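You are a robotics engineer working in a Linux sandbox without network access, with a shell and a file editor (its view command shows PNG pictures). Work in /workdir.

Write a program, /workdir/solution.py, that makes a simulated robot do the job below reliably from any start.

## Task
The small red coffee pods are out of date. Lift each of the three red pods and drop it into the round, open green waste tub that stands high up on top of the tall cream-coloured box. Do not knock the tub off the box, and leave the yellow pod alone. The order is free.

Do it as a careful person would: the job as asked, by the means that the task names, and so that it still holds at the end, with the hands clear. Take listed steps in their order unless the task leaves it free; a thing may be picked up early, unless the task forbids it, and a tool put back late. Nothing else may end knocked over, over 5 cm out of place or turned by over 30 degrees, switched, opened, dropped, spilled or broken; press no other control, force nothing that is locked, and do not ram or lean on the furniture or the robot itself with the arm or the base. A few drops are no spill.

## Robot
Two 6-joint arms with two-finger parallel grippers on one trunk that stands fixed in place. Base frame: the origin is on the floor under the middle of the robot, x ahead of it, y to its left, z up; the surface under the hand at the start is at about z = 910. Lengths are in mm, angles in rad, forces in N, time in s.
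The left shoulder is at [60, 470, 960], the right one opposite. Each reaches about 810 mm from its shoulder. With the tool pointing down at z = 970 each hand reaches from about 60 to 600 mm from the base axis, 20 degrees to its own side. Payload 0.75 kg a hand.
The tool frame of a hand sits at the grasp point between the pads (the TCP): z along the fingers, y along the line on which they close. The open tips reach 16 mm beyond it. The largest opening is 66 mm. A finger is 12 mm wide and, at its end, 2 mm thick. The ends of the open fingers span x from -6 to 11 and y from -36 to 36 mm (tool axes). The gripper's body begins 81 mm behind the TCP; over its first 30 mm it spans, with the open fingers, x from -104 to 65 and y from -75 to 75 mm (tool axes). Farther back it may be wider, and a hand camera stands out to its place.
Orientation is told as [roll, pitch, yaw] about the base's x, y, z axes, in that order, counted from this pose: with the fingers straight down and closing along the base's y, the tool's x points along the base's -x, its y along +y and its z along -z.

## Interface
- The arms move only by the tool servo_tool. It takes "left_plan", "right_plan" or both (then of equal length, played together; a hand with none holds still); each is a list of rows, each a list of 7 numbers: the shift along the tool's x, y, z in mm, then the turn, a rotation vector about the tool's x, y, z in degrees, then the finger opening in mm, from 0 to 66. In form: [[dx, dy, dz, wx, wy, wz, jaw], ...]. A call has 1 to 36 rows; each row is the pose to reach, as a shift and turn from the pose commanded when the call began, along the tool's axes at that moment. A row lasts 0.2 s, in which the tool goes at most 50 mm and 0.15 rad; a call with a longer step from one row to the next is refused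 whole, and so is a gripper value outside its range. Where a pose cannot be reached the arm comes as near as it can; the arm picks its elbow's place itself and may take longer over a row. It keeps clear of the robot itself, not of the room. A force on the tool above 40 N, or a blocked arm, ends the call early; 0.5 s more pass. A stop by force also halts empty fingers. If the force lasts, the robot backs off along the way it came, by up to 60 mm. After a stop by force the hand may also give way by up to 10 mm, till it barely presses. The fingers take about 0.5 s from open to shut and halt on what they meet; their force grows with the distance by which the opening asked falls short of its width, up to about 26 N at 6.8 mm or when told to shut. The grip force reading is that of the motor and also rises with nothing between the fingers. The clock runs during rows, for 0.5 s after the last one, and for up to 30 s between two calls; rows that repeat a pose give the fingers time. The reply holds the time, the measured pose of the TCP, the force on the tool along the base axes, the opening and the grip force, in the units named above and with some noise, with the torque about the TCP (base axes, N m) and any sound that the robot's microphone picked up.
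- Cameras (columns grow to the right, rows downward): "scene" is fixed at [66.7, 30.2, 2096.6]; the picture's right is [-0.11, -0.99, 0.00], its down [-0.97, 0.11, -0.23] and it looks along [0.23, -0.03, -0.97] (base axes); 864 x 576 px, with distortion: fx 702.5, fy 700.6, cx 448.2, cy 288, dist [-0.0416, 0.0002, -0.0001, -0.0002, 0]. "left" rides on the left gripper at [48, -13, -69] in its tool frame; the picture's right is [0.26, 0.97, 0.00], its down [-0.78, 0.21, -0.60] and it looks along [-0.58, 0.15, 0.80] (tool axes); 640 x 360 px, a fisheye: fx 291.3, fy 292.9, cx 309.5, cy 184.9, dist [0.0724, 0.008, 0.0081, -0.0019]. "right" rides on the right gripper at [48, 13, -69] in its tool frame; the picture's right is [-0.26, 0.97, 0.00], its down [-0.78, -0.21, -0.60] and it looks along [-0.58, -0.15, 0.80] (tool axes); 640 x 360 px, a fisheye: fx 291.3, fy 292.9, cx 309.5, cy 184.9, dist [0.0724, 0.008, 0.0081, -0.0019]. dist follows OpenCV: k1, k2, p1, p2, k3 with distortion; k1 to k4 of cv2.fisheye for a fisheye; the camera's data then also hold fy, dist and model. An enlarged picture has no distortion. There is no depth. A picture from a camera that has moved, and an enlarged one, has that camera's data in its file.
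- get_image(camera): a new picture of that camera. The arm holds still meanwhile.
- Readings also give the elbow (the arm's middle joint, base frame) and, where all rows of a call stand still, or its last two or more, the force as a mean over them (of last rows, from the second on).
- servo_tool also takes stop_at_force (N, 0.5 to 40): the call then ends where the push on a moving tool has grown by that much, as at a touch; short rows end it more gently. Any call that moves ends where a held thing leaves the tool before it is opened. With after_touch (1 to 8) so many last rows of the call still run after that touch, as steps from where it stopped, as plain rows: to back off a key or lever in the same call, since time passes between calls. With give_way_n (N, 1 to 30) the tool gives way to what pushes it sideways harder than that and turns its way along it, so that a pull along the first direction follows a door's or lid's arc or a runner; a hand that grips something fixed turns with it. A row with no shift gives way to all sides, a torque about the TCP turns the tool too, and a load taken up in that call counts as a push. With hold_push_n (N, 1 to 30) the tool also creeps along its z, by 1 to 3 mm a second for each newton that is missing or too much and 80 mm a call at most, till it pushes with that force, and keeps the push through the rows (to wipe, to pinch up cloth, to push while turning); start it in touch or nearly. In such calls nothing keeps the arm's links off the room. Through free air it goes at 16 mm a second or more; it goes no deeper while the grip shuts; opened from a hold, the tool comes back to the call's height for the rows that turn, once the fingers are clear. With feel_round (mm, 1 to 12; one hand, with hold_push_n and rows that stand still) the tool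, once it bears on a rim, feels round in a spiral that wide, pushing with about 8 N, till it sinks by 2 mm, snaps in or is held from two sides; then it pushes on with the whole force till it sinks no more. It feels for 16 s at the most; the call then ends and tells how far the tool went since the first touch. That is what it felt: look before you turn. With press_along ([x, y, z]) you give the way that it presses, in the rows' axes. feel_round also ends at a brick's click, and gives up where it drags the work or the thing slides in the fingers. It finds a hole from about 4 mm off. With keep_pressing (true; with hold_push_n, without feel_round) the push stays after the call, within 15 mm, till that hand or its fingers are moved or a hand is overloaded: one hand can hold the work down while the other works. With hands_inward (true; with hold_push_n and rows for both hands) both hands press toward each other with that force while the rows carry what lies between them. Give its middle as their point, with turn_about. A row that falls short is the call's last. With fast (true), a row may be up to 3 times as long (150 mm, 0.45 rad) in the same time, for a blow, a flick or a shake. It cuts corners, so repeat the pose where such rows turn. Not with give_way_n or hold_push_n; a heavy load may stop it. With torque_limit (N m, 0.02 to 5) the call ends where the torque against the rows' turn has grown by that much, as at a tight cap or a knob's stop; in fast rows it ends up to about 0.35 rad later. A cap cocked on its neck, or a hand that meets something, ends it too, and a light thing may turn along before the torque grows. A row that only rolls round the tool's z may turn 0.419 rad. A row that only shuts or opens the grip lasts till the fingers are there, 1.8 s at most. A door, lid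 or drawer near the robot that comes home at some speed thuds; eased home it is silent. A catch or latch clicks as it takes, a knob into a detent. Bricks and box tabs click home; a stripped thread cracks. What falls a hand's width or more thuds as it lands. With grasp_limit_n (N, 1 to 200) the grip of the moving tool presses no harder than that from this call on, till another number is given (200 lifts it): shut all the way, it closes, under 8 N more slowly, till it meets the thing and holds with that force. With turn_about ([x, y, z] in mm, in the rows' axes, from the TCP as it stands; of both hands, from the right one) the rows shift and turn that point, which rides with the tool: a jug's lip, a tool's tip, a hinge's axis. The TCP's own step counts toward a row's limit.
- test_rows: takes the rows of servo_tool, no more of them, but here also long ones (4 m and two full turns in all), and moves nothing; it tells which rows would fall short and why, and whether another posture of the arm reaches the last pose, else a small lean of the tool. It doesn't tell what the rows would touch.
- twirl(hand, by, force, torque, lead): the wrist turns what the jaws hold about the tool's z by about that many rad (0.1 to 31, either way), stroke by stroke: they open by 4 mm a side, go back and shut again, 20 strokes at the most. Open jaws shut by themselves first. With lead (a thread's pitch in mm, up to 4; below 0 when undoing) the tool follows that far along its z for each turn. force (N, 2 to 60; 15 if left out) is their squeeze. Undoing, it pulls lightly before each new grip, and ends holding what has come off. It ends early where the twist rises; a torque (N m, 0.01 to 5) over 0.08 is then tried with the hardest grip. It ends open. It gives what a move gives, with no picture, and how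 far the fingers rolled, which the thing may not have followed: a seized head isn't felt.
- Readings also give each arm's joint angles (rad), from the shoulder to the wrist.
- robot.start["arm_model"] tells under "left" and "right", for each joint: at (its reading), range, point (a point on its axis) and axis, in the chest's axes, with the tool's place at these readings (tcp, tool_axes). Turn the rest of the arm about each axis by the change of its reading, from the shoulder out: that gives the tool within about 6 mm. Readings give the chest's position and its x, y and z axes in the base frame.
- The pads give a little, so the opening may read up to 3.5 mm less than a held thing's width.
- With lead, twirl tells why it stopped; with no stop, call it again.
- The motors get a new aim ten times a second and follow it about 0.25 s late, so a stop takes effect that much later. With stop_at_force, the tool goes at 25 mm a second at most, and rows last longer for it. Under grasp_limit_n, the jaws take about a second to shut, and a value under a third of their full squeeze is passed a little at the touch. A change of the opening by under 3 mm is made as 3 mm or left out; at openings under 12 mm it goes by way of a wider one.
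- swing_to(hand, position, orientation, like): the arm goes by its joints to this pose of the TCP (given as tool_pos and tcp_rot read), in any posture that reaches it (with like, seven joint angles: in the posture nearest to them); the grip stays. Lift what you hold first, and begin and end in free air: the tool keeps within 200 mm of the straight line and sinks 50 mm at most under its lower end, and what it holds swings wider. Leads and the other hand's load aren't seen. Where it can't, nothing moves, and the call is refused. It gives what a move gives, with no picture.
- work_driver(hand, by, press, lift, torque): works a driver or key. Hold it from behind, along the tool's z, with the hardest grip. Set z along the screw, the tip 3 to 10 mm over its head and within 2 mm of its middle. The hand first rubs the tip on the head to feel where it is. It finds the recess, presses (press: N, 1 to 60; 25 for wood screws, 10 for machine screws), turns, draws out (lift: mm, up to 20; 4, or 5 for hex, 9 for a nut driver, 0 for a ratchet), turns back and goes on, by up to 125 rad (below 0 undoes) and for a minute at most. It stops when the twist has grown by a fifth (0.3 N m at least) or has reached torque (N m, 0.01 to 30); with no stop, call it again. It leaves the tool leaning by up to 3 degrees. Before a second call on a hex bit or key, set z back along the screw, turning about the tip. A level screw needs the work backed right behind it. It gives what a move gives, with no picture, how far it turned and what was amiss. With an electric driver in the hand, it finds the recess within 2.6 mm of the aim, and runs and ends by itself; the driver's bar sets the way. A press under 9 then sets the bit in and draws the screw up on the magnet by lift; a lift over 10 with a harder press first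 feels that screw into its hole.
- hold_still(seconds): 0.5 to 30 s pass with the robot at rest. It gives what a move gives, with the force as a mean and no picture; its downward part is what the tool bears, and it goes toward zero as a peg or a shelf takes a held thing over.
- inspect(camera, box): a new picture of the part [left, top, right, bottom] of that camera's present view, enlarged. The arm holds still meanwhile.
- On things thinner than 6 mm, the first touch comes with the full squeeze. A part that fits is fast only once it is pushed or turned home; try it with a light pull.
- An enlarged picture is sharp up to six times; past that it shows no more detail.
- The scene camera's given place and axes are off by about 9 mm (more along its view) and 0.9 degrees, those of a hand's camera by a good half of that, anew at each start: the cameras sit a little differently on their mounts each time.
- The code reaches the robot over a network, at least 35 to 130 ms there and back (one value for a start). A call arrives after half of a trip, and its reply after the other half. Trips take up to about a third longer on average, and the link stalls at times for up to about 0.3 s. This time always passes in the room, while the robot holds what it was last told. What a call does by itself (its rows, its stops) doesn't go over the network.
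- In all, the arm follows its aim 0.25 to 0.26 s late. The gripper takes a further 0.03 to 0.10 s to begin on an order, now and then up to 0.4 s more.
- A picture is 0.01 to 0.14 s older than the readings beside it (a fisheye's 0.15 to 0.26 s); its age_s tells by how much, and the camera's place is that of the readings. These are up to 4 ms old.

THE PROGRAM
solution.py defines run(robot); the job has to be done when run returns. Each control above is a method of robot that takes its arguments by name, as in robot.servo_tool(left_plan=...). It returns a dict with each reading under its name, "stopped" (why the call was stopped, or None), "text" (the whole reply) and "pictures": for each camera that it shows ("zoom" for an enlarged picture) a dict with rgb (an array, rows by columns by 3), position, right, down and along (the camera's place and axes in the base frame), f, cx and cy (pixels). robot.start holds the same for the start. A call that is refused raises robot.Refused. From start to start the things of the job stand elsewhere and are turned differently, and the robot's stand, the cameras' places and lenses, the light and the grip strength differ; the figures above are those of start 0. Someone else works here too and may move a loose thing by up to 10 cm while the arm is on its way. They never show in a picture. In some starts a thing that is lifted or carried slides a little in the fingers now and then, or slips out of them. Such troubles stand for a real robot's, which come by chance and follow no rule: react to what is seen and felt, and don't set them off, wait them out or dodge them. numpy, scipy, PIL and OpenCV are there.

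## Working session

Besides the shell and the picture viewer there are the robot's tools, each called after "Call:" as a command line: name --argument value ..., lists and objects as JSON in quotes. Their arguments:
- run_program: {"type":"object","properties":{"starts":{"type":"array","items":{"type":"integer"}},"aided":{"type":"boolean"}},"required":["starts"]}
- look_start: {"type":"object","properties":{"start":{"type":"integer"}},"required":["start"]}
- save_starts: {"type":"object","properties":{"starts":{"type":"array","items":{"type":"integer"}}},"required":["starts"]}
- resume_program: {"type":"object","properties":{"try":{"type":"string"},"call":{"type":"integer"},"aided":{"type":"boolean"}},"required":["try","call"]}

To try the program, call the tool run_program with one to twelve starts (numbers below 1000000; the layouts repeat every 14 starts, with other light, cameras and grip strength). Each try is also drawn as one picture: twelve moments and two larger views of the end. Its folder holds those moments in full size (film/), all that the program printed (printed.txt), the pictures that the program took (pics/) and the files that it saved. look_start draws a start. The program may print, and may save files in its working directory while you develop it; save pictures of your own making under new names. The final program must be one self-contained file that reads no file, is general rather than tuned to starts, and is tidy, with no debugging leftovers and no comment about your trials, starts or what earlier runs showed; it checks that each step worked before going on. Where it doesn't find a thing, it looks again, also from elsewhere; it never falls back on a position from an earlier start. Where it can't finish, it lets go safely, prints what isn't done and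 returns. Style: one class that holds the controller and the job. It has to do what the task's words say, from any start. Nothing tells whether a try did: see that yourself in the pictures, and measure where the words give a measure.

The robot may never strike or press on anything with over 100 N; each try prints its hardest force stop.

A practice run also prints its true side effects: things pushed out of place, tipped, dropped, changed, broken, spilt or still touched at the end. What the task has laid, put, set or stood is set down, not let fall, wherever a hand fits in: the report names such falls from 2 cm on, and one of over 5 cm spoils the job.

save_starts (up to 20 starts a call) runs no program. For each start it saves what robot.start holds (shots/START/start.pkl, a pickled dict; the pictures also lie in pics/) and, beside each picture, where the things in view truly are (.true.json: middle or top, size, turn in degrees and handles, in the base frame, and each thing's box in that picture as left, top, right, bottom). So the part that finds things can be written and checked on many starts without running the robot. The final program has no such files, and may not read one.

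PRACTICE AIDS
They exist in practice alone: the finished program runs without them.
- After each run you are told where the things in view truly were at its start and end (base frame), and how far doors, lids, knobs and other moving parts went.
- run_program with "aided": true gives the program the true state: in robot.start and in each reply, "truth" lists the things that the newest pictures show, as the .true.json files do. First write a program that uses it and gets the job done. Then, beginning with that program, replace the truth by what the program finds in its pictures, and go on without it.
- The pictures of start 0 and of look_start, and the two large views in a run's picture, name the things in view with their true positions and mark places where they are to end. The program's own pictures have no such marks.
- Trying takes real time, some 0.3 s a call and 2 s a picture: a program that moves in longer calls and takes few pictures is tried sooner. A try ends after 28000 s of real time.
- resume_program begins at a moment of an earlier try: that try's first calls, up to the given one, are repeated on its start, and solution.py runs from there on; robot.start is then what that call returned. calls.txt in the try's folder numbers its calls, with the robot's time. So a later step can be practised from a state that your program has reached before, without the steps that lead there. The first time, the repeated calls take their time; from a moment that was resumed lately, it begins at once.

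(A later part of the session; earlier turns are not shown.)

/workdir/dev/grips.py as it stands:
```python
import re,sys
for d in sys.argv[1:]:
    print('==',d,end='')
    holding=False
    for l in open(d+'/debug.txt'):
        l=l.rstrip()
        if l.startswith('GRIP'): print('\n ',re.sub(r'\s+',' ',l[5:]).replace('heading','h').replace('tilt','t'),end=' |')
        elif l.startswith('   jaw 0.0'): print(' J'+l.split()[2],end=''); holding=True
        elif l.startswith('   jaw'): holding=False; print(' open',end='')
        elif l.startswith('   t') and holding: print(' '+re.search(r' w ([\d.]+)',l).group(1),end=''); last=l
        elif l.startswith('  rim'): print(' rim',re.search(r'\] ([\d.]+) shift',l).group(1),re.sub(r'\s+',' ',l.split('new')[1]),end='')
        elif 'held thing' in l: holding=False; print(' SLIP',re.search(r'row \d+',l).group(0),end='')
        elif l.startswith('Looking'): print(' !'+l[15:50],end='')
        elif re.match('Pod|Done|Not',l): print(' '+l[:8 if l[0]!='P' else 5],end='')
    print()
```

```bash
cd /workdir && cp dev/main.py dev/main_v2.py && python3 dev/grips.py runs/011_start* | sed 's/ 926.5//; s/ upright//; s/runs.011_//'
```

```text
== start100
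  left [ 31.2 147.5] h -45 t 30 | J32.5 32.5 32.5 32.5 rim 0.60  [-3. 15.8 -6. ] 32.5 32.5 open Pod 1
  left [-68.1 161.5] h -53 t 25 | J32.8 32.8 32.8 rim 0.59  [-4.4 17.1 -5.5] 32.8 open Pod 2
  left [-104. -17.9] h -7 t 45 | J32.8 32.8 32.8 32.8 rim 0.29  [-17.2 2.1 9.2] 32.8 32.8 open Pod 3 Done: th
== start101
  right [-118.2 146.3] h 53 t 35 | J31.6 31.6 31.6 31.6 rim 0.60  [ 8.2 -8.5 7. ] 31.6 31.6 open Pod 1
  left [-44. 126.] h -45 t 30 | J32.8 32.8 32.8 rim 0.59  [ 0.9 -16.8 3.6] 32.8 open Pod 2
  left [-134.4 33.6] h -38 t 35 | J32.8 32.8 32.8 32.8 rim 0.40  [ -1. -12.3 -1.8] 32.8 32.8 open Pod 3 Done: th
== start102
  left [-92.2 145.8] h -45 t 25 | J33.1 33.1 30.8 30.8 rim 0.52  [10.5 -6.1 -4.5] 30.8 30.8 open Pod 1
  left [ -7.5 102.4] h -68 t 40 | J32.1 32.1 32.1 32.1 rim 0.52  [4.7 1.7 0.2] 32.1 32.1 open Pod 2
  left [-120.5 25.9] h -30 t 40 | J32.5 32.5 32.5 32.5 rim 0.55  [4.7 0.4 1. ] 32.5 32.5 open Pod 3 Done: th
== start103
  left [-135.2 125.6] h -53 t 25 | J33.1 33.0 31.7 rim 0.61  [ 1.8 -3.4 9.4] 31.7 open Pod 1
  left [-27.3 93.] h -75 t 40 | J33.0 32.9 32.9 32.9 rim 0.66  [-2.6 -6. 12. ] 31.9 31.9 open Pod 2
  left [-103.1 67.8] h -22 t 40 | J32.4 32.4 32.4 rim 0.54  [ 4.5 0.1 13.1] 28.9 open Pod 3 Done: th
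== start104
  right [-129.6 30.7] h 22 t 35 | J32.4 32.4 32.4 32.4 rim 0.65  [-1.3 -4.5 7.2] 32.4 32.4 open Pod 1
  right [-99.9 85.2] h 7 t 40 | J32.7 32.4 32.4 32.4 rim 0.63  [-2.8 -3.4 6.7] 32.4 32.4 open Pod 2
  left [ 77.7 83.2] h -75 t 40 | J32.1 32.1 32.1 32.1 rim 0.62  [ 2.1 -17. 1.3] 32.1 32.1 open Pod 3 Done: th
== start105 !the hand camera shows no red pod ne
  right [-126.6 -51.7] h -7 t 35 | J32.8 32.8 32.8 32.8 rim 0.58  [ 2. 13.2 3.8] 32.8 32.8 open Pod 1
  right [-108.2 96.5] h 15 t 30 | J32.8 32.8 32.8 32.8 rim 0.61  [ 4. 13.2 4.4] 32.8 32.8 open Pod 2
  left [-37.7 88.8] h -105 t 45 | J32.2 32.2 32.2 32.2 rim 0.60  [ 5.9 10.9 -4.9] 32.2 32.2 open Pod 3 Done: th
== start107
  left [-76.9 148.8] h -53 t 25 | J33.0 33.0 33.0 rim 0.59  [ 0.1 -11.3 8.9] 33.0 open Pod 1 !the hand camera shows no red pod ne
  left [-118.7 -24.3] h -22 t 40 | J32.4 32.4 32.4 32.4 rim 0.68  [ 0.9 -14.4 11.1] 32.4 32.4 open Pod 2
  left [ 50.6 89.9] h -98 t 40 | J32.7 32.7 32.7 32.7 rim 0.46  [ -3. -18.5 8.3] 32.7 32.7 open Pod 3 Done: th
== start109
  left [-20.6 125.2] h -83 t 30 | J32.8 32.8 32.8 32.8 32.8 rim 0.34  [-0.4 5.2 -1.3] 32.8 32.8 open Pod 1
  left [-123.5 4.2] h -30 t 40 | J32.4 32.4 32.4 32.4 rim 0.50  [ 2.6 -3.4 3.9] 32.4 32.4 open Pod 2
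  left [-131.8 -62.3] h -38 t 30 | J32.4 32.0 32.0 32.0 rim 0.60  [ 4.8 -3.1 4. ] 32.0 32.0 open Pod 3 Done: th
== start110
  left [-61.5 155.2] h -38 t 25 | J33.2 33.2 31.6 rim 0.54  [-21.6 -6.5 7.6] 31.6 open Pod 1 !the hand camera shows no red pod ne
  left [-82.5 118.3] h -53 t 30 | J32.5 32.5 32.5 rim 0.53  [-21.2 -6.1 8.4] 32.5 open Pod 2
  left [-103. -18.6] h 0 t 45 | J33.2 33.2 33.2 33.2 rim 0.42  [-6.8 -5.9 3.5] 33.2 33.2 open Pod 3 Done: th
== start111
  left [ 5.3 149.1] h -45 t 30 | J33.0 32.7 32.7 32.7 rim 0.57  [ -7.8 -23.3 -3.9] 32.7 32.7 open Pod 1 !the hand camera shows no red pod ne
  left [-118.7 46.6] h -68 t 40 | J31.8 31.8 31.8 rim 0.62  [ -9.3 -21.6 -1.7] 31.8 open Pod 2
  left [-126.9 -1.4] h -7 t 35 | J33.0 33.0 33.0 33.0 rim 0.54  [ -7.5 -19.6 -9.4] 33.0 33.0 open Pod 3 Done: th
== start98
  left [-85.5 147.6] h -53 t 25 | J33.3 33.3 33.3 rim 0.62  [-19. -8.5 0.2] 33.0 open Pod 1
  left [-132. -20.4] h 0 t 35 | J33.0 33.0 32.7 32.7 rim 0.40  [-9.8 -8. -6.2] 32.7 32.7 open Pod 2
  left [ 63.3 87.3] h -90 t 40 | J32.1 32.1 32.1 32.1 rim 0.48  [-19. -7.6 5.1] 32.1 32.1 open Pod 3 Done: th
== start99
  left [-106.1 138.9] h -38 t 20 | J32.9 32.9 32.9 rim 0.58  [ 6.5 -16.5 1.7] 32.9 open Pod 1 !the pod is not where it was
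  left [-119.5 66.7] h -15 t 35 | J32.9 32.8 32.8 32.8 rim 0.59  [ 6.6 -13.6 -1.5] 32.8 32.8 open Pod 2
  right [-129.4 -49.1] h 30 t 35 | J32.1 31.9 31.9 31.9 31.9 rim 0.57  [ 17.2 -11.8 2.9] 31.9 31.9 open Pod 3 Done: th
```

```bash
cd /workdir && for s in 99 105 107 110 111; do echo == $s; awk '/^SURVEY/{print substr($0,1,170)} /^PICK/{print} /^Looking/{print}' runs/011_start$s/debug.txt | grep -B2 -A1 Looking | sed 's/array//g; s/, True)//g'; done
```

```text
== 99
SURVEY [ 490.   50. 1155.] [490.  50.   0.] [(([362.6,   0.9]), (([366.9,  62.6])] shift [  9.8 -15.5  -1.2] red 716
PICK left [366.9  62.6 926.5]
Looking again: the pod is not where it was
SURVEY [ 492.   50. 1155.] [492.  50.   0.] [(([362.6,   0.9]), (([372.5, 116.7])] shift [  8.7 -22.2   1.4] red 704
== 105
SURVEY [ 400.  -68. 1155.] [400. -68.   0.] [(([ 273.4, -119.8]), (([286.3,  96.4]), (([362.2,  20.9])] shift [0. 0. 0.] red 0
PICK right [286.3  96.4 926.5]
Looking again: the hand camera shows no red pod near the expected place
SURVEY [ 400.  -68. 1155.] [400. -68.   0.] [(([291.7,  28.5]), (([ 273.4, -119.7]), (([362.1,  20.8])] shift [-2.1 14.8  1. ] red 0
== 107
SURVEY [ 406.  -50. 1155.] [403. -50.   0.] [(([456.6,  40. ]), (([296.7,  -5.2])] shift [  1.7 -15.    2.4] red 660
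PICK left [296.7  -5.2 926.5]
Looking again: the hand camera shows no red pod near the expected place
SURVEY [ 406.  -50. 1155.] [403. -50.   0.] [(([287.3, -74.3]), (([456.7,  39.9])] shift [ 0.5 -6.7 -1.8] red 664
== 110
SURVEY [ 514.  -18. 1155.] [514. -18.   0.] [(([411. , -36.5]), (([518.3, 122.9])] shift [-12.4  -3.2   2.1] red 504
PICK left [518.3 122.9 926.5]
Looking again: the hand camera shows no red pod near the expected place
SURVEY [ 514.  -18. 1155.] [514. -18.   0.] [(([431.5, 100.3]), (([411. , -36.6])] shift [-9.6 -3.9  0.9] red 512
== 111
SURVEY [ 412.  -46. 1155.] [412. -43.   0.] [(([367.1,  43.2]), (([285.1, -47.4])] shift [ -6.4 -20.8  -3.1] red 1268
PICK left [367.1  43.2 926.5]
Looking again: the hand camera shows no red pod near the expected place
SURVEY [ 412.  -46. 1155.] [409. -43.   0.] [(([293.3,   0.6]), (([285.2, -47.4])] shift [-18.3 -26.9  -3.5] red 1292
```

```bash
cd /workdir && wc dev/main.py && sed -n 1,420p dev/main.py
```

```text
  969  5806 49145 dev/main.py
"""Drop the three red coffee pods into the green tub on top of the tall box.

The scene camera maps the counter, the hand camera guides the fingers onto each
pod and over the tub, and every move is planned against a model of the arm and
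of the things on the counter. Lengths are in mm and angles in rad.
"""
import cv2
import numpy as np
from scipy.optimize import least_squares
from scipy.spatial.transform import Rotation

HANDS = ("left", "right")
UP = np.array([0.0, 0.0, 1.0])
POD_COUNT = 3
MAX_ROUNDS = 30
MAX_TRIES_PER_SPOT = 6

# Sizes of the things.
TABLE_Z = 910.0
BOX_HALF = np.array([60.0, 40.0])
BOX_TOP = TABLE_Z + 175
RIM_Z = BOX_TOP + 70
TUB_R, TUB_FOOT_R, TUB_WALL = 50.0, 45.0, 3.0
POD_R = 18.0
POD_FLANGE = ((18.4, -12.0), (18.4, -10.75))  # radius, height over the pod's middle
POD_BODY = ((14.1, -10.75), (11.8, 10.0), (5.5, 15.5))
POD_STEPS = ((17.0, TABLE_Z + 12), (12.5, TABLE_Z + 26))  # as an obstacle: radius, top
UPRIGHT = np.cos(np.radians(13))  # how far a standing pod may seem to lean

# The grip.
OPEN = 56.0
GRIP_FORCE = 10.0
GRIP_POINT = np.array([2.5, 0.0, 5.0])  # about where a held pod sits, in tool axes
GRIP_HEIGHT = 16.5  # of that point over the counter
TIP_CORNER = np.array([9.0, 0.0, 16.0])  # the lowest point of the tilted fingers
FIRM_WIDTH = 30.5  # a narrower grip holds a standing pod too high up on its taper
LIFT = 60.0
FAR_VIEW, NEAR_VIEW, LAST_VIEW = np.array(  # from the grip to the pod at each look, tool axes
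    [[-30.0, 0.0, 145.0], [0.0, 0.0, 55.0], [0.0, 0.0, 16.0]])
RIM_VIEW = np.array([18.0, 0.0, 105.0])  # from the held pod to the rim when looking at it
FINGER_SECTIONS = (  # z, least x, greatest x, thickness
    (16, -3, 9, 2), (10, -6, 11, 5), (4, -8, 12, 7), (-4, -12, 14, 11),
    (-12, -16, 16, 15), (-22, -21, 19, 19), (-34, -28, 22, 24),
    (-46, -32, 32, 29), (-58, -32, 34, 32), (-72, -26, 26, 32))

# The pictures.
FINGERTIP_VIEW = [190, 10, 430, 220]
CELL = 2.0
PLAN = np.moveaxis(np.mgrid[100:900:CELL, -600:600:CELL], 0, -1)


class PodClearer:
    """Controller and job. A step that fails raises RuntimeError and is tried anew."""

    def __init__(self, robot):
        self.robot, self.state = robot, robot.start
        self.lean = {hand: np.eye(3) for hand in HANDS}  # true tool axes in the read ones
        self.home = {hand: self.pose(hand) for hand in HANDS}
        self.aim = dict(self.home)  # the commanded poses, which the soft joints trail
        self.jaw = dict.fromkeys(HANDS, OPEN)
        self.arm = {hand: self.read_arm(hand) for hand in HANDS}
        self.eye = {hand: (robot.start["pictures"][hand]["position"] - p) @ R
                    for hand, (p, R) in self.home.items()}  # camera place in tool axes
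        self.eye_score = dict.fromkeys(HANDS, 0.3)
        self.practised = set()  # the hands whose lean has been measured

        self.tub = self.box = self.contents = None
        self.pods = []  # (place, whether it was seen whole) of the red pods on the counter
        self.things = np.empty((0, 4))  # upright cylinders: x, y, radius, top
        self.shift = np.zeros(3)  # from the map to the arm's readings, where the hand works
        self.counter_shift = np.zeros(3)  # the same down on the counter
        self.shift_doubt = 25.0
        self.pending_match = None
        self.tried = []
        self.picked_at = None
        self.binned = 0

    # ------------------------------------------------------------------ the job

    def work(self):
        """Clear the red pods one by one, looking afresh after each pod or setback."""
        for _ in range(MAX_ROUNDS):
            try:
                self.park()
                if not self.survey():
                    break
                hand = self.loaded_hand()
                if hand is None:
                    choice = self.choose() or self.search()
                    if choice is None:
                        break
                    hand = choice[0]
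                    self.pick(*choice)
                self.deliver(hand)
            except (RuntimeError, self.robot.Refused) as setback:
                print(f"Looking again: {setback}")
        self.finish()

    def finish(self):
        """Leave the hands empty and clear, and tell how the job stands."""
        for step in (self.put_back, self.park):
            try:
                step()
            except (RuntimeError, self.robot.Refused) as setback:
                print(f"Could not withdraw: {setback}")
        if self.tub is None:
            print("Not done: the green tub is not to be seen on its box.")
        if self.binned >= POD_COUNT and not self.pods:
            print("Done: the three red pods are in the tub.")
        else:
            print(f"Not done: {self.binned} of {POD_COUNT} red pods were seen to land in "
                  f"the tub and {len(self.pods)} are seen outside it.")

    def survey(self):
        """Map the tub, the box, the pods and the clutter; False if the tub isn't found."""
        for picture in self.overviews():
            self.tub = self.find_tub(picture, 0.5)
            if self.tub is not None:
                break
        else:
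            return False
        self.box = self.find_box(picture)
        self.pods, yellow, clutter = self.find_things(picture)
        self.things = np.reshape([[*place[:2], *step] for place, _ in self.pods + yellow
                                  for step in POD_STEPS] + clutter, (-1, 4))

        if self.pending_match and self.still_there(self.pending_match[0], self.pods):
            self.register(*self.pending_match)
        self.pending_match, self.shift = None, self.counter_shift

        contents = self.tub_contents(picture)
        if self.picked_at is not None and self.loaded_hand() is None:
            self.picked_at = None
            if self.gained_pod(self.contents, contents):
                self.binned += 1
                print(f"Pod {self.binned} is in the tub.")
        self.contents = contents
        return True

    def overviews(self):
        """Pictures of the whole counter: from the scene camera, then from raised hands."""
        yield self.scene_picture()
        for hand in HANDS:
            place = self.home[hand][0] * [0.8, 0.6, 0] + (RIM_Z + 170) * UP
            self.travel(hand, place, self.attitude(-np.sign(place[1]) * 0.9, 0.7))
            pictures = [self.scene_picture(), self.hand_picture(hand)]
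            self.park()
            yield from pictures

    def choose(self):
        """The easiest (hand, place, seen whole, attitude) among the mapped pods, or None."""
        best_cost, best = np.inf, None
        for place, whole in self.pods:
            if len(self.headings_tried(place)) >= MAX_TRIES_PER_SPOT:
                continue
            for hand in HANDS:
                cost, R = self.plan_grasp(hand, place + self.shift, UP, FAR_VIEW)
                across = (place - self.tub)[1] * self.home[hand][0][1] < 0
                cost += 30 * (not whole) + 15 * (across + (hand not in self.practised))
                if cost < best_cost:
                    best_cost, best = cost, (hand, place, whole, R)
        return best

    def search(self):
        """Look round the box with the hand cameras if a pod is unaccounted for."""
        if self.binned + len(self.pods) >= POD_COUNT:
            return None
        places = (self.tub * [1, 1, 0] + (TABLE_Z + GRIP_HEIGHT) * UP
                  + 115 * self.circle(4) @ self.turn("z", self.box[2]).T)
        eye, view = self.robot.start["pictures"]["scene"]["position"], 1.6 * FAR_VIEW
        for place in sorted(places, key=lambda place: -np.linalg.norm(place - eye)):
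            plans = {hand: self.plan_grasp(hand, place + self.shift, UP, view) for hand in HANDS}
            hand = min(HANDS, key=lambda hand: plans[hand][0])
            R = plans[hand][1]
            if R is None:
                continue
            self.travel(hand, *self.grip_pose(place + self.shift, R, view))
            picture = self.hand_picture(hand)
            picture["position"] = picture["position"] - self.shift
            self.park()
            self.pods = [(found, False) for found, _ in self.find_things(picture)[0]]
            choice = self.choose()
            if choice:
                return choice
        return None

    def pick(self, hand, place, whole, R):
        """Close in on the pod mapped at place, grip it and lift it."""
        self.tried.append((place, np.arctan2(R[1, 2], R[0, 2])))
        self.jaw[hand] = OPEN
        self.travel(hand, *self.grip_pose(place + self.shift, R, FAR_VIEW))
        if self.state[hand + "_grip_width"] < OPEN - 5:
            raise RuntimeError("the fingers have not opened")
        pod, axis = self.spot_pod(hand, place)
        self.confirm_map(place, whole, pod)

        R = self.plan_grasp(hand, pod, axis, NEAR_VIEW)[1]
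        if R is None:
            raise RuntimeError("there is no room to grip the pod")
        self.travel(hand, *self.grip_pose(pod, R, NEAR_VIEW), pace=20)
        pod, axis = self.track_pod(hand, pod, axis, 22)
        if whole:
            self.register(place, pod)
        self.things = self.things_beside(pod)
        self.grip(hand, pod, axis, R)
        self.picked_at, self.tried = self.pose(hand), []
        self.move(hand, (self.picked_at[0] + LIFT * UP, R))

    def grip(self, hand, pod, axis, R):
        """Shut the fingers on the widest part of the pod, anew if they miss it."""
        for tries_left in (2, 1, 0):
            self.move(hand, self.grasp_pose(pod, axis, R, LAST_VIEW))
            pod, axis = self.track_pod(hand, pod, axis, 10)
            self.move(hand, self.grasp_pose(pod, axis, R))
            self.settle(hand, *self.grasp_pose(pod, axis, R), 1.5, 5.0)
            self.set_jaw(hand, 0.0)
            if self.loaded_hand() != hand:
                raise RuntimeError("the fingers missed the pod")
            if self.state[hand + "_grip_width"] > FIRM_WIDTH or axis[2] < 0.7 or not tries_left:
                return
            self.set_jaw(hand, OPEN)

    def confirm_map(self, place, whole, pod):
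        """Check that nothing has been moved, and tie the map to the pod that the hand sees."""
        picture = self.scene_picture()
        tub = self.find_tub(picture, 0.6)
        red, yellow, _ = self.find_things(picture)
        strays = [found for found, seen_whole in red + yellow if seen_whole
                  and np.all(np.linalg.norm(self.things[:, :2] - found[:2], axis=1) > 10)]
        if whole and strays or tub is not None and np.linalg.norm(tub - self.tub) > 8:
            raise RuntimeError("something has been moved")
        if not whole:
            return
        if np.linalg.norm(pod - place - self.shift) > 10 and not self.still_there(place, red):
            self.pending_match = (place, pod)
            self.tried.pop()
            raise RuntimeError("the hand camera and the map disagree about the pod")
        self.register(place, pod)

    def register(self, place, pod):
        self.shift = self.counter_shift = pod - place
        self.shift_doubt = 0.0

    @staticmethod
    def still_there(place, pods):
        return any(whole and np.linalg.norm(found - place) < 4 for found, whole in pods)

    def deliver(self, hand):
        """Carry the held pod to the tub, let it drop in and draw back."""
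        self.check_held(hand)
        R = self.plan_over_tub(hand, [self.tub + self.shift + 36 * UP], 0)[1]
        lookout = self.grip_pose(self.tub + self.shift, R, RIM_VIEW)
        self.travel(hand, *lookout)
        self.settle(hand, *lookout, 8.0, 30.0)
        self.sight_tub(hand)

        offsets = np.vstack([np.zeros(3), 13 * self.circle(8)])
        heights = np.arange(24, 56, 4)
        spots = self.tub + self.shift + offsets[:, None] + heights[:, None] * UP
        costs = self.crowding(offsets)[:, None] + 0.4 * heights
        drop = self.plan_over_tub(hand, spots.reshape(-1, 3), costs.ravel())
        entry = self.grip_pose(self.tub + self.shift + 35 * UP, drop[1], 35 * UP)
        self.move(hand, entry, drop)
        self.settle(hand, *drop, 5.0, 12.0)
        self.check_held(hand)
        self.set_jaw(hand, OPEN)
        self.move(hand, (entry[0] + 10 * UP, entry[1]), lookout)

    def put_back(self):
        """Stand a pod that could not be delivered where it was taken from."""
        hand = self.loaded_hand()
        if hand is not None:
            p, R = self.picked_at
            self.things = self.things_beside(p)
            self.travel(hand, p + LIFT * UP, R)
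            self.move(hand, (p + 15 * UP, R))
            self.settle(hand, p + UP, R, 2.0, 15.0)
            self.set_jaw(hand, OPEN)

    def park(self):
        """Bring both hands home, clear of the work and out of the scene camera's view."""
        for hand in HANDS:
            p, R = self.pose(hand)
            if np.linalg.norm(p - self.home[hand][0]) < 45:
                continue
            if self.loaded_hand() != hand:
                self.jaw[hand] = OPEN
            back = p + 45 * UP - 25 * R[:, 2]
            if self.clearance(hand, self.ik(hand, p, R)[0])[0] < 30 and self.ik(hand, back, R)[1][0]:
                self.move(hand, (back, R))
            self.travel(hand, *self.home[hand])

    def loaded_hand(self):
        """The hand whose fingers are shut on something of a pod's width, or None."""
        for hand in HANDS:
            if self.jaw[hand] == 0 and 22 < self.state[hand + "_grip_width"] < 40:
                return hand
        return None

    def check_held(self, hand):
        if self.loaded_hand() != hand:
            raise RuntimeError("the pod has slipped out of the fingers")

    # ----------------------------------------------------------------- planning

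    def plan_grasp(self, hand, pod, axis, view):
        """Cost and attitude of the roomiest grasp, or (inf, None)."""
        heading, tilt = self.grid(np.radians(np.arange(-180, 180, 7.5)),
                                  np.radians(np.arange(20, 51, 5))).T
        R = self.attitude(heading, tilt)
        stages = np.array([self.grasp_pose(pod, axis, R, back)[0]
                           for back in (view, NEAR_VIEW, LAST_VIEW, 0)])
        solutions = [self.ik(hand, p, R) for p in (*stages, stages[-1] + LIFT * UP)]
        ok = np.all([reached for _, reached in solutions], axis=0)
        if not ok.any():
            return np.inf, None
        heading, tilt, R, others = heading[ok], tilt[ok], R[ok], self.things_beside(pod)
        q = np.array([joints[ok] for joints, _ in solutions])
        tower, things, _ = (gap.reshape(len(q), -1) for gap in
                            self.gaps(hand, q.reshape(-1, 6), others))
        tower[0] -= self.shift_doubt
        tower, things, q = tower.min(0), things.min(0), q[3]
        sight = np.linspace(stages[:3, ok] + R @ self.eye[hand], pod - 12 * UP, 12, axis=2)
        sight = self.thing_gaps(sight - self.shift, others) - np.linspace(3, POD_R, 12)

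        cost = (np.maximum(35 - tower, 0) + 4 * np.maximum(15 - tower, 0)
                + np.maximum(20 - things, 0) + 5 * np.maximum(6 - things, 0)
                + 2 * np.maximum(-sight.min(2), 0).sum(0)
                + 8 * np.abs(tilt - 0.55) + 4 * np.abs(q[:, 3])
                + 10 * np.maximum(0.7 - q[:, 4], 0) + 20 * np.maximum(0.9 - q[:, 2], 0))
        if axis[2] < 0.7:  # a pod on its side is gripped across or along its axis
            askew = heading - np.arctan2(axis[1], axis[0])
            cost += 25 * np.sin(2 * askew) ** 2 + 12 * np.sin(askew) ** 2
        earlier = self.headings_tried(pod - self.shift)
        if view is NEAR_VIEW:  # the hand is there already: spare it a needless turn
            cost += 6 * Rotation.from_matrix(R @ self.pose(hand)[1].T).magnitude()
            earlier = earlier[:-1]
        for before in earlier:
            cost += 5 + 20 * np.exp(12 * (np.cos(heading - before) - 1))
        cost[tower < 4] = np.inf
        return cost.min(), R[cost.argmin()] if np.isfinite(cost.min()) else None

    def headings_tried(self, place):
        return [heading for spot, heading in self.tried if np.linalg.norm(spot - place) < 20]

    def plan_over_tub(self, hand, spots, costs):
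        """The best pose that holds the pod at one of the spots over or beside the tub."""
        index, tilt = self.grid(np.arange(len(spots)), np.radians(np.arange(46, 81, 2))).T
        index = index.astype(int)
        spot = np.asarray(spots)[index]
        reach = spot - self.arm[hand]["shoulder"]
        p, R = self.grip_pose(spot, self.attitude(np.arctan2(reach[:, 1], reach[:, 0]), tilt))
        q, ok = self.ik(hand, p, R)
        gap = self.gaps(hand, q, self.things[:0])[0]
        cost = (np.broadcast_to(costs, len(spots))[index] + 15 * np.abs(tilt - 0.95)
                + 60 * np.maximum(0.8 - q[:, 2], 0) + 2 * np.maximum(18 - gap, 0))
        cost[~ok | (gap < 10)] = np.inf
        if not np.isfinite(cost.min()):
            raise RuntimeError("the tub is out of reach")
        return p[cost.argmin()], R[cost.argmin()]

    def crowding(self, offsets):
        """A cost for each offset from the tub's middle that favours its empty parts."""
        filled = self.disc_cells(TUB_R)[self.is_red(self.contents)]
        if len(filled) < 20:
            return -0.2 * np.linalg.norm(offsets, axis=1)
        return -0.6 * np.linalg.norm(offsets[:, None] - filled, axis=-1).mean(1)

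    def plan_route(self, hand, start, goal):
        """Joint angles along a curve from start to goal that bends round what is in the way."""
        def curves(bends, count):
            u = np.linspace(0, 1, count)[:, None]
            return start + u * (goal - start) + 4 * u * (1 - u) * bends[:, None]

        def score(bends, _):
            q = curves(bends, 14)[:, 1:-1]
            gap = self.clearance(hand, q.reshape(-1, 6)).reshape(len(q), -1)
            strain = np.maximum(-self.joint_slack(hand, q), 0).sum(1)
            return -((np.maximum(45 - gap, 0) ** 2).mean(1) + 500 * strain
                     + 150 * (bends ** 2).sum(1))

        bend = np.zeros(6)
        if score(bend[None], 0)[0] < -1:
            bend = self.optimise(score, [0.15, 0.2, 0.2, 0.1, 0.15, 0.05], 4, 150)[0]
        route = curves(bend[None], 400)[0]
        gap = self.clearance(hand, route[::7])
        if gap.min() < min(15, gap[0] - 4, gap[-1] - 4):
            raise RuntimeError("there is no clear way for the arm")
        return route

    def things_beside(self, pod):
        """The mapped things but for the pod itself and what it lies on."""
        distance = np.linalg.norm(self.things[:, :2] - (pod - self.shift)[:2], axis=1)
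        return self.things[distance > self.things[:, 2] + 8]

    def clearance(self, hand, q):
        tower, things, table = self.gaps(hand, q, self.things)
        return np.min([tower - self.shift_doubt, things + 15, table + 10], axis=0)

    def gaps(self, hand, q, things):
        """Least distances of hand and forearm from box and tub, other things and counter."""
        p, R, wrist, elbow = self.fk(hand, q)
        outline = self.outline(hand)
        forearm = np.linspace(wrist, elbow, 8, axis=1)
        points = np.concatenate([p[:, None] + outline @ R.swapaxes(1, 2), forearm], 1) - self.shift
        girth = np.r_[np.zeros(len(outline)), np.full(8, 40.0)]
        xy, z = points[..., :2], points[..., 2]

        tower = np.full(z.shape, 500.0)
        ground = TABLE_Z  # rises away from the box, where unmapped things may stand
        if self.tub is not None:
            away = np.linalg.norm(xy - self.tub[:2], axis=-1)
            ground += np.interp(away, [300, 450], [0, 170])
            off = np.abs((xy - self.box[:2]) @ self.turn("z", self.box[2])[:2, :2]) - BOX_HALF
            tower = np.minimum(self.solid(self.solid(off[..., 0], off[..., 1]), z - BOX_TOP),
                               self.solid(away - TUB_R, np.maximum(z - RIM_Z, BOX_TOP - z)))
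        return [(gap - girth).min(1) for gap in (tower, self.thing_gaps(points, things), z - ground)]

    def thing_gaps(self, points, things):
        """The distance of each point from the nearest of the things."""
```

```bash
cd /workdir && sed -n 420,720p dev/main.py
```

```text
        """The distance of each point from the nearest of the things."""
        gap = np.full(points.shape[:-1], 500.0)
        for x, y, radius, top in things:
            beside = np.hypot(points[..., 0] - x, points[..., 1] - y) - radius
            gap = np.minimum(gap, self.solid(beside, points[..., 2] - top))
        return gap

    @staticmethod
    def solid(beside, above):
        """The signed distance from a solid, given those from its side and from its top."""
        return (np.hypot(np.maximum(beside, 0), np.maximum(above, 0))
                + np.minimum(np.maximum(beside, above), 0))

    def outline(self, hand):
        """Points on the fingers, the gripper's body, its cameras and a held pod, in tool axes."""
        def block(*spans):
            points = self.grid(*(np.linspace(a, b, int(np.ceil(abs(b - a) / 22)) + 1)
                                 for a, b in spans))
            return points[np.any((points == points.min(0)) | (points == points.max(0)), 1)]

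        side = -1 if hand == "left" else 1
        parts = [[[x, sign * (OPEN / 2 + y), z] for z, *xs, thickness in FINGER_SECTIONS
                  for x in xs for y in (0, thickness) for sign in (-1, 1)],
                 block((-32, 30), (-75, 75), (-100, -76)),
                 block((45, 65), (4 * side, 26 * side), (-88, -68)),
                 block((-106, -62), (-23, 23), (-135, -97)),
                 block((-115, -106), (-23, 23), (-122, -106)),
                 block((-22, 22), (-32, 32), (-200, -135))]
        if self.jaw[hand] == 0:
            parts.append(GRIP_POINT + block((-12, 12), (-12, 12), (-8, 16)))
        return np.vstack(parts)

    # --------------------------------------------------------------- kinematics

    def read_arm(self, hand):
        model = self.robot.start["arm_model"][hand]
        point = np.array(model["point"])
        upper = point[3] - point[1]
        return {"shoulder": point[1] + self.state["chest position"],
                "upper": np.linalg.norm(upper),
                "fore": np.linalg.norm(point[5] - point[3]),
                "hand": np.linalg.norm(model["tcp"] - point[5]),
                "bend": np.arctan2(upper[0], upper[2]) - model["at"][1],
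                "range": np.delete(model["range"], 2, axis=0)}

    def fk(self, hand, q):
        """Tool place, tool axes, wrist and elbow for rows of six joint angles."""
        arm, turn = self.arm[hand], self.turn
        base = turn("z", q[:, 0])
        elbow = arm["shoulder"] + arm["upper"] * (base @ turn("y", q[:, 1] + arm["bend"]))[:, :, 2]
        fore = base @ turn("y", q[:, 1] + q[:, 2])
        wrist = elbow + arm["fore"] * fore[:, :, 2]
        R = fore @ turn("z", q[:, 3]) @ turn("y", q[:, 4]) @ turn("z", q[:, 5])
        return wrist + arm["hand"] * R[:, :, 2], R @ self.lean[hand], wrist, elbow

    def ik(self, hand, p, R):
        """Elbow-up joint angles for tool poses, and whether they are well within reach."""
        arm, p = self.arm[hand], np.atleast_2d(p)
        R = np.broadcast_to(R, (len(p), 3, 3)) @ self.lean[hand].T
        wrist = p - arm["hand"] * R[:, :, 2] - arm["shoulder"]
        a, b, d = arm["upper"], arm["fore"], np.linalg.norm(wrist, axis=1)
        yaw, out = np.arctan2(wrist[:, 1], wrist[:, 0]), np.hypot(wrist[:, 0], wrist[:, 1])
        slope = np.arctan2(out, wrist[:, 2])
        upper = slope - np.arccos(np.clip((a * a + d * d - b * b) / (2 * a * d), -1, 1))
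        fore = slope + np.arccos(np.clip((b * b + d * d - a * a) / (2 * b * d), -1, 1))
        W = (self.turn("z", yaw) @ self.turn("y", fore)).swapaxes(1, 2) @ R
        q = np.c_[yaw, upper - arm["bend"], fore - upper + arm["bend"],
                  np.arctan2(W[:, 1, 2], W[:, 0, 2]), np.arccos(W[:, 2, 2].clip(-1, 1)),
                  np.arctan2(W[:, 2, 1], -W[:, 2, 0])]
        return q, (self.joint_slack(hand, q) > 0) & (out > 110)

    def joint_slack(self, hand, q):
        """How far the joints are from their limits, a straight elbow and a straight wrist."""
        low, high = (self.arm[hand]["range"] + [0.2, -0.2]).T
        low = np.maximum(low, [-np.pi, -np.pi, 0.58, -2.0, 0.35, -np.pi])
        high = np.minimum(high, [np.pi, np.pi, np.pi, 2.0, np.pi, np.pi])
        return np.minimum(q - low, high - q).min(-1)

    def attitude(self, heading, tilt):
        """Tool axes with the fingers tilted from straight down toward a heading."""
        return self.turn("z", heading) @ self.turn("y", np.pi - tilt)

    @staticmethod
    def grip_pose(pod, R, view=0.0):
        return pod - R @ (GRIP_POINT + view), R

    def grasp_pose(self, pod, axis, R, view=0.0):
        """The pose that puts the pads on the pod's flange, where a squeeze can't wedge it out."""
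        ahead = np.cross(R[..., 1], UP)
        if axis[2] < 0.7:
            return self.grip_pose(pod - 9 * (ahead @ axis)[..., None] * ahead, R, view)
        return pod - 4.5 * ahead + (1.5 - GRIP_HEIGHT) * UP - R @ (TIP_CORNER + view), R

    # ------------------------------------------------------------------- motion

    def pose(self, hand):
        """The tool's place as read, and its axes corrected by what the camera has shown."""
        R = Rotation.from_euler("xyz", self.state[hand + "_tcp_rot"]).as_matrix()
        return np.array(self.state[hand + "_tool_pos"]), R * [-1, 1, -1] @ self.lean[hand]

    def travel(self, hand, p, R, pace=32):
        """Go to a pose along a route that keeps clear of everything mapped."""
        start = self.ik(hand, self.aim[hand][0], self.aim[hand][1] @ self.lean[hand])[0][0]
        goal = self.ik(hand, p, R)[0][0]
        self.follow(hand, *self.fk(hand, self.plan_route(hand, start, goal))[:2], pace)

    def move(self, hand, *poses):
        """Go slowly from where the tool has got to through the poses, in straight lines."""
        poses = (self.pose(hand), *poses)
        u = np.linspace(0, 1, 200)[:, None]
        places, axes = [], []
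        for (p0, R0), (p1, R1) in zip(poses, poses[1:]):
            places.append(p0 + u * (p1 - p0))
            twist = Rotation.from_matrix(R0.T @ R1).as_rotvec()
            axes.append(R0 @ Rotation.from_rotvec(u * twist).as_matrix())
        self.follow(hand, np.concatenate(places), np.concatenate(axes), 14)

    def settle(self, hand, p, R, wanted, allowed):
        """Take up the play of the soft joints until the tool is at p."""
        for _ in range(4):
            if np.linalg.norm(self.pose(hand)[0] - p) < wanted:
                return
            self.move(hand, (p, R))
        if np.linalg.norm(self.pose(hand)[0] - p) > allowed:
            raise RuntimeError("the hand does not get to its place")

    def follow(self, hand, places, axes, pace):
        """Shift the command along a dense path, easing in and out, at most pace mm a row."""
        turns = Rotation.from_matrix(axes[1:] @ axes[:-1].swapaxes(1, 2)).magnitude()
        steps = np.maximum(np.linalg.norm(np.diff(places, axis=0), axis=1), 300 * turns)
        way = np.r_[0, np.cumsum(steps)]
        u = np.linspace(0, 1, int(1.3 * way[-1] / pace) + 3)
        marks = np.searchsorted(way, way[-1] * (u - np.sin(2 * np.pi * u) / (8 * np.pi)))
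        marks = np.r_[marks, marks[-1], marks[-1]].clip(0, len(way) - 1)
        for first in range(0, len(marks) - 1, 28):
            origin, part = marks[first], marks[first + 1:first + 29]
            turn = Rotation.from_matrix(axes[part] @ axes[origin].T)
            self.servo(hand, places[part] - places[origin], turn.as_rotvec())

    def set_jaw(self, hand, width):
        self.jaw[hand] = width
        self.servo(hand, np.zeros((4, 3)), np.zeros((4, 3)), grasp_limit_n=GRIP_FORCE)

    def servo(self, hand, shifts, turns, **options):
        """Play rows of shifts and rotation vectors, given in the base's axes."""
        p, R = self.aim[hand]
        plan = np.c_[shifts @ R, np.degrees(turns @ R), np.full(len(shifts), self.jaw[hand])]
        self.state = self.robot.servo_tool(**{hand + "_plan": plan.tolist()}, **options)
        self.aim[hand] = p + shifts[-1], Rotation.from_rotvec(turns[-1]).as_matrix() @ R
        p, R = self.pose(hand)
        if self.state["stopped"] or np.linalg.norm(p - self.aim[hand][0]) > 50:
            self.aim[hand] = p, R @ self.lean[hand].T
            raise RuntimeError(self.state["stopped"] or "the arm fell short")

    # --------------------------------------------------- seeing the whole counter

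    def scene_picture(self):
        return self.robot.get_image(camera="scene")["pictures"]["scene"]

    def find_tub(self, picture, least_score):
        """The middle of a round rim of the tub's size with a dark green inside, or None."""
        view = self.plan_view(picture, RIM_Z)
        gx, gy = np.gradient(np.log(np.nan_to_num(view) + 30), axis=(0, 1))
        edges = ((gx + 1j * gy) ** 2).sum(-1)
        edges /= np.abs(edges) + 0.06 ** 2
        cells = self.disc_cells(TUB_R + 6, flat=False) @ [1, 1j, 0]
        band = np.exp(-((np.abs(cells) - TUB_R + 1) / 2.5) ** 2)
        band = band / band.sum() * np.exp(2j * np.angle(cells))
        rim = self.correlate(edges.real, band.real) + self.correlate(edges.imag, band.imag)
        green = self.coverage(self.is_green(view) | self.is_red(view), TUB_R - 5)
        dark = self.coverage(view[..., 1] < 90, TUB_R - 5)
        score = rim * green * np.minimum(dark / 0.3, 1)
        best = np.unravel_index(score.argmax(), score.shape)
        return np.r_[PLAN[best], RIM_Z] if score[best] > least_score else None

    def find_box(self, picture):
        """x, y and turn of the box under the tub, from its outline against the redder wood."""
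        foot = np.c_[BOX_HALF * [[1, 1], [-1, 1], [-1, -1], [1, -1]], np.full(4, TABLE_Z)]
        top = foot + (BOX_TOP - TABLE_Z) * UP
        edges = self.lines(np.vstack([foot, foot, top]),
                           np.vstack([np.roll(foot, -1, 0), top, np.roll(top, -1, 0)]))
        offsets = np.arange(-9, 10, 3)
        trials = self.grid(self.tub[0] + offsets, self.tub[1] + offsets,
                           np.radians(np.arange(-90, 90, 3)))
        R, centre = self.turn("z", trials[:, 2]), trials * [1, 1, 0]
        eye = (picture["position"] - centre)[:, None] @ R
        facing = 1 * (((eye - foot) * np.roll(self.circle(4), -1, 0)).sum(-1) > 0)
        outward = np.c_[facing, np.roll(facing, 1, 1) - facing, 1 - facing]
        pixels = self.project(picture, self.placed(edges, R, centre))
        inner, outer = self.either_side(self.smooth(picture, 0.7), pixels, 1.5)
        step = np.nan_to_num(np.log((outer + 30) / (inner + 30))) * outward[..., None, None]
        step[self.is_green(inner) | self.is_green(outer)] = 0
        contrast = (np.abs(np.tanh(step.mean(-1) / 0.12).mean(2))
                    + np.tanh((step[..., 1] - step[..., 0]) / 0.04).mean(2))
        length = np.linalg.norm(pixels[:, :, -1] - pixels[:, :, 0], axis=-1)
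        return trials[(contrast * length).sum(1).argmax()]

    def find_things(self, picture):
        """The red pods, the yellow pods and the green clutter on the counter round the box."""
        rim = self.tub + (TUB_R + 3) * self.circle(24)
        tub = self.project(picture, np.vstack([rim, rim - (RIM_Z - BOX_TOP) * UP]))
        rgb = cv2.fillConvexPoly(np.array(picture["rgb"], np.uint8, order="C"),
                                 cv2.convexHull(tub.astype(np.int32)), (128, 128, 128))
        view = self.plan_view(dict(picture, rgb=rgb), TABLE_Z + 4)
        near = np.linalg.norm(PLAN - self.tub[:2], axis=-1) < 360

        clutter, eye = [], picture["position"]
        green = self.is_green(view) & (view[..., 2] < 0.7 * view[..., 1] - 6)
        green = cv2.morphologyEx(green.astype(np.uint8), cv2.MORPH_OPEN, np.ones((3, 3)))
        for contour in cv2.findContours(green, cv2.RETR_EXTERNAL, cv2.CHAIN_APPROX_NONE)[0]:
            middle, size, _ = cv2.minAreaRect(contour)
            narrow, wide = CELL * np.sort(size)
            if narrow > 30 and wide < 2.2 * narrow:
                rise = np.interp(wide, [140, 200], [35, 185])  # large things are taken to be tall
                nearer = 1 - 0.6 * rise / (eye[2] - TABLE_Z)
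                centre = PLAN[0, 0] + CELL * np.array(middle[::-1])
                clutter.append([*(eye[:2] + nearer * (centre - eye[:2])),
                                nearer * (narrow + wide) / 4, TABLE_Z + rise])
        return (self.find_pods(self.is_red(view) & near, 0.2),
                self.find_pods(self.is_yellow(view) & near, 0.45), clutter)

    def find_pods(self, mask, least_fill):
        """(place, whether seen whole) of each pod-sized patch in a mask of the plan view."""
        pods, rest = [], mask.copy()
        for _ in range(10):
            fill = self.coverage(rest, POD_R)
            best = np.unravel_index(fill.argmax(), fill.shape)
            if fill[best] < least_fill:
                break
            distance = np.linalg.norm(PLAN - PLAN[best], axis=-1)
            patch = distance < POD_R + 4
            around = mask[~patch & (distance < POD_R + 12)].mean()
            if around < 0.4:
                pods.append((np.r_[PLAN[patch & rest].mean(0), TABLE_Z + GRIP_HEIGHT],
                             fill[best] > 0.8 and around < 0.08))
            rest &= ~patch
        return pods

    def tub_contents(self, picture):
        """The colours seen through the tub's opening, over a disc halfway down in it."""
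        cells = self.tub + self.disc_cells(TUB_R) - 45 * UP
        eye = picture["position"]
        crossing = eye + (cells - eye) * ((RIM_Z - eye[2]) / (cells[:, 2:] - eye[2]))
        through = np.linalg.norm(crossing - self.tub, axis=1) < TUB_R - TUB_WALL
        colours = self.sample(self.smooth(picture, 0.7), self.project(picture, cells)[None])[0]
        return colours * through[:, None]

    def gained_pod(self, before, after):
        """Whether red shows in the tub where there was none, or a clearly brighter red."""
        new = self.is_red(after) & (~self.is_red(before) | (after[:, 0] > 1.4 * before[:, 0]))
        return new.sum() * CELL ** 2 > 0.1 * np.pi * POD_R ** 2

    # ------------------------------------------------- seeing with a hand camera

    def hand_picture(self, hand, close_up=False):
        """A picture from a hand camera, placed by the corrected pose of the hand."""
        if close_up:
            picture = self.robot.inspect(camera=hand, box=FINGERTIP_VIEW)["pictures"]["zoom"]
        else:
            picture = self.robot.get_image(camera=hand)["pictures"][hand]
        p, R = self.pose(hand)
        axes = {key: picture[key] @ R @ self.lean[hand].T for key in ("right", "down", "along")}
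        if close_up:
            self.locate_eye(hand, dict(picture, position=self.eye[hand], **axes))
        return dict(picture, position=p + R @ self.eye[hand],
                    **{key: R @ axis for key, axis in axes.items()})

    def locate_eye(self, hand, picture):
        """Correct the camera's place on its mount by the dark outline of the fingertips."""
        half = self.state[hand + "_grip_width"] / 2
        edges = self.lines([[-15.5, half + 3.6, -20], [-2.5, half, 16], [7.5, half + 2.1, 16]],
                           [[-2.5, half, 16], [7.5, half, 16], [14.3, half + 18.3, -20]])
        edges = np.vstack([edges, edges[:, ::-1] * [1, -1, 1]])

        def score(shifts, progress):
            width = 16 * 0.1 ** progress
            inner, outer = self.either_side(np.log(self.smooth(picture, width / 2) + 20),
                                            self.project(picture, edges - shifts[:, None, None]),
                                            width)
            return np.nan_to_num(np.tanh((outer - inner).mean(-1) / 0.7)).mean((1, 2))

        shift, quality = self.optimise(score, [4, 4, 6], 8, 1500)
        if quality > self.eye_score[hand]:
            self.eye[hand], self.eye_score[hand] = self.eye[hand] + shift, quality

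    def spot_pod(self, hand, place):
        """Place and axis of the mapped pod, told from its neighbours by how they stand.

        A pod that stands upright also shows how the hand truly leans.
        """
        expected = place + self.shift
        seen = self.see_pods(hand, expected, 130, [UP, *(0.96 * self.circle(8) - 0.28 * UP)])
        places = np.array([pod for pod, _, _ in seen])
        _, axis, match = max(seen, key=lambda fit: fit[2] * (fit[1][2] > UPRIGHT))
        level = self.swing(axis, UP) if match > 0.8 and axis[2] > UPRIGHT else np.eye(3)
        p, R = self.pose(hand)
        places = p + (places - p) @ level.T

        mapped = np.array([pod for pod, _ in self.pods]) - place
        misfit = np.linalg.norm((places - places[:, None])[:, :, None] - mapped, axis=-1)
        distance = np.linalg.norm(places - expected, axis=1)
```

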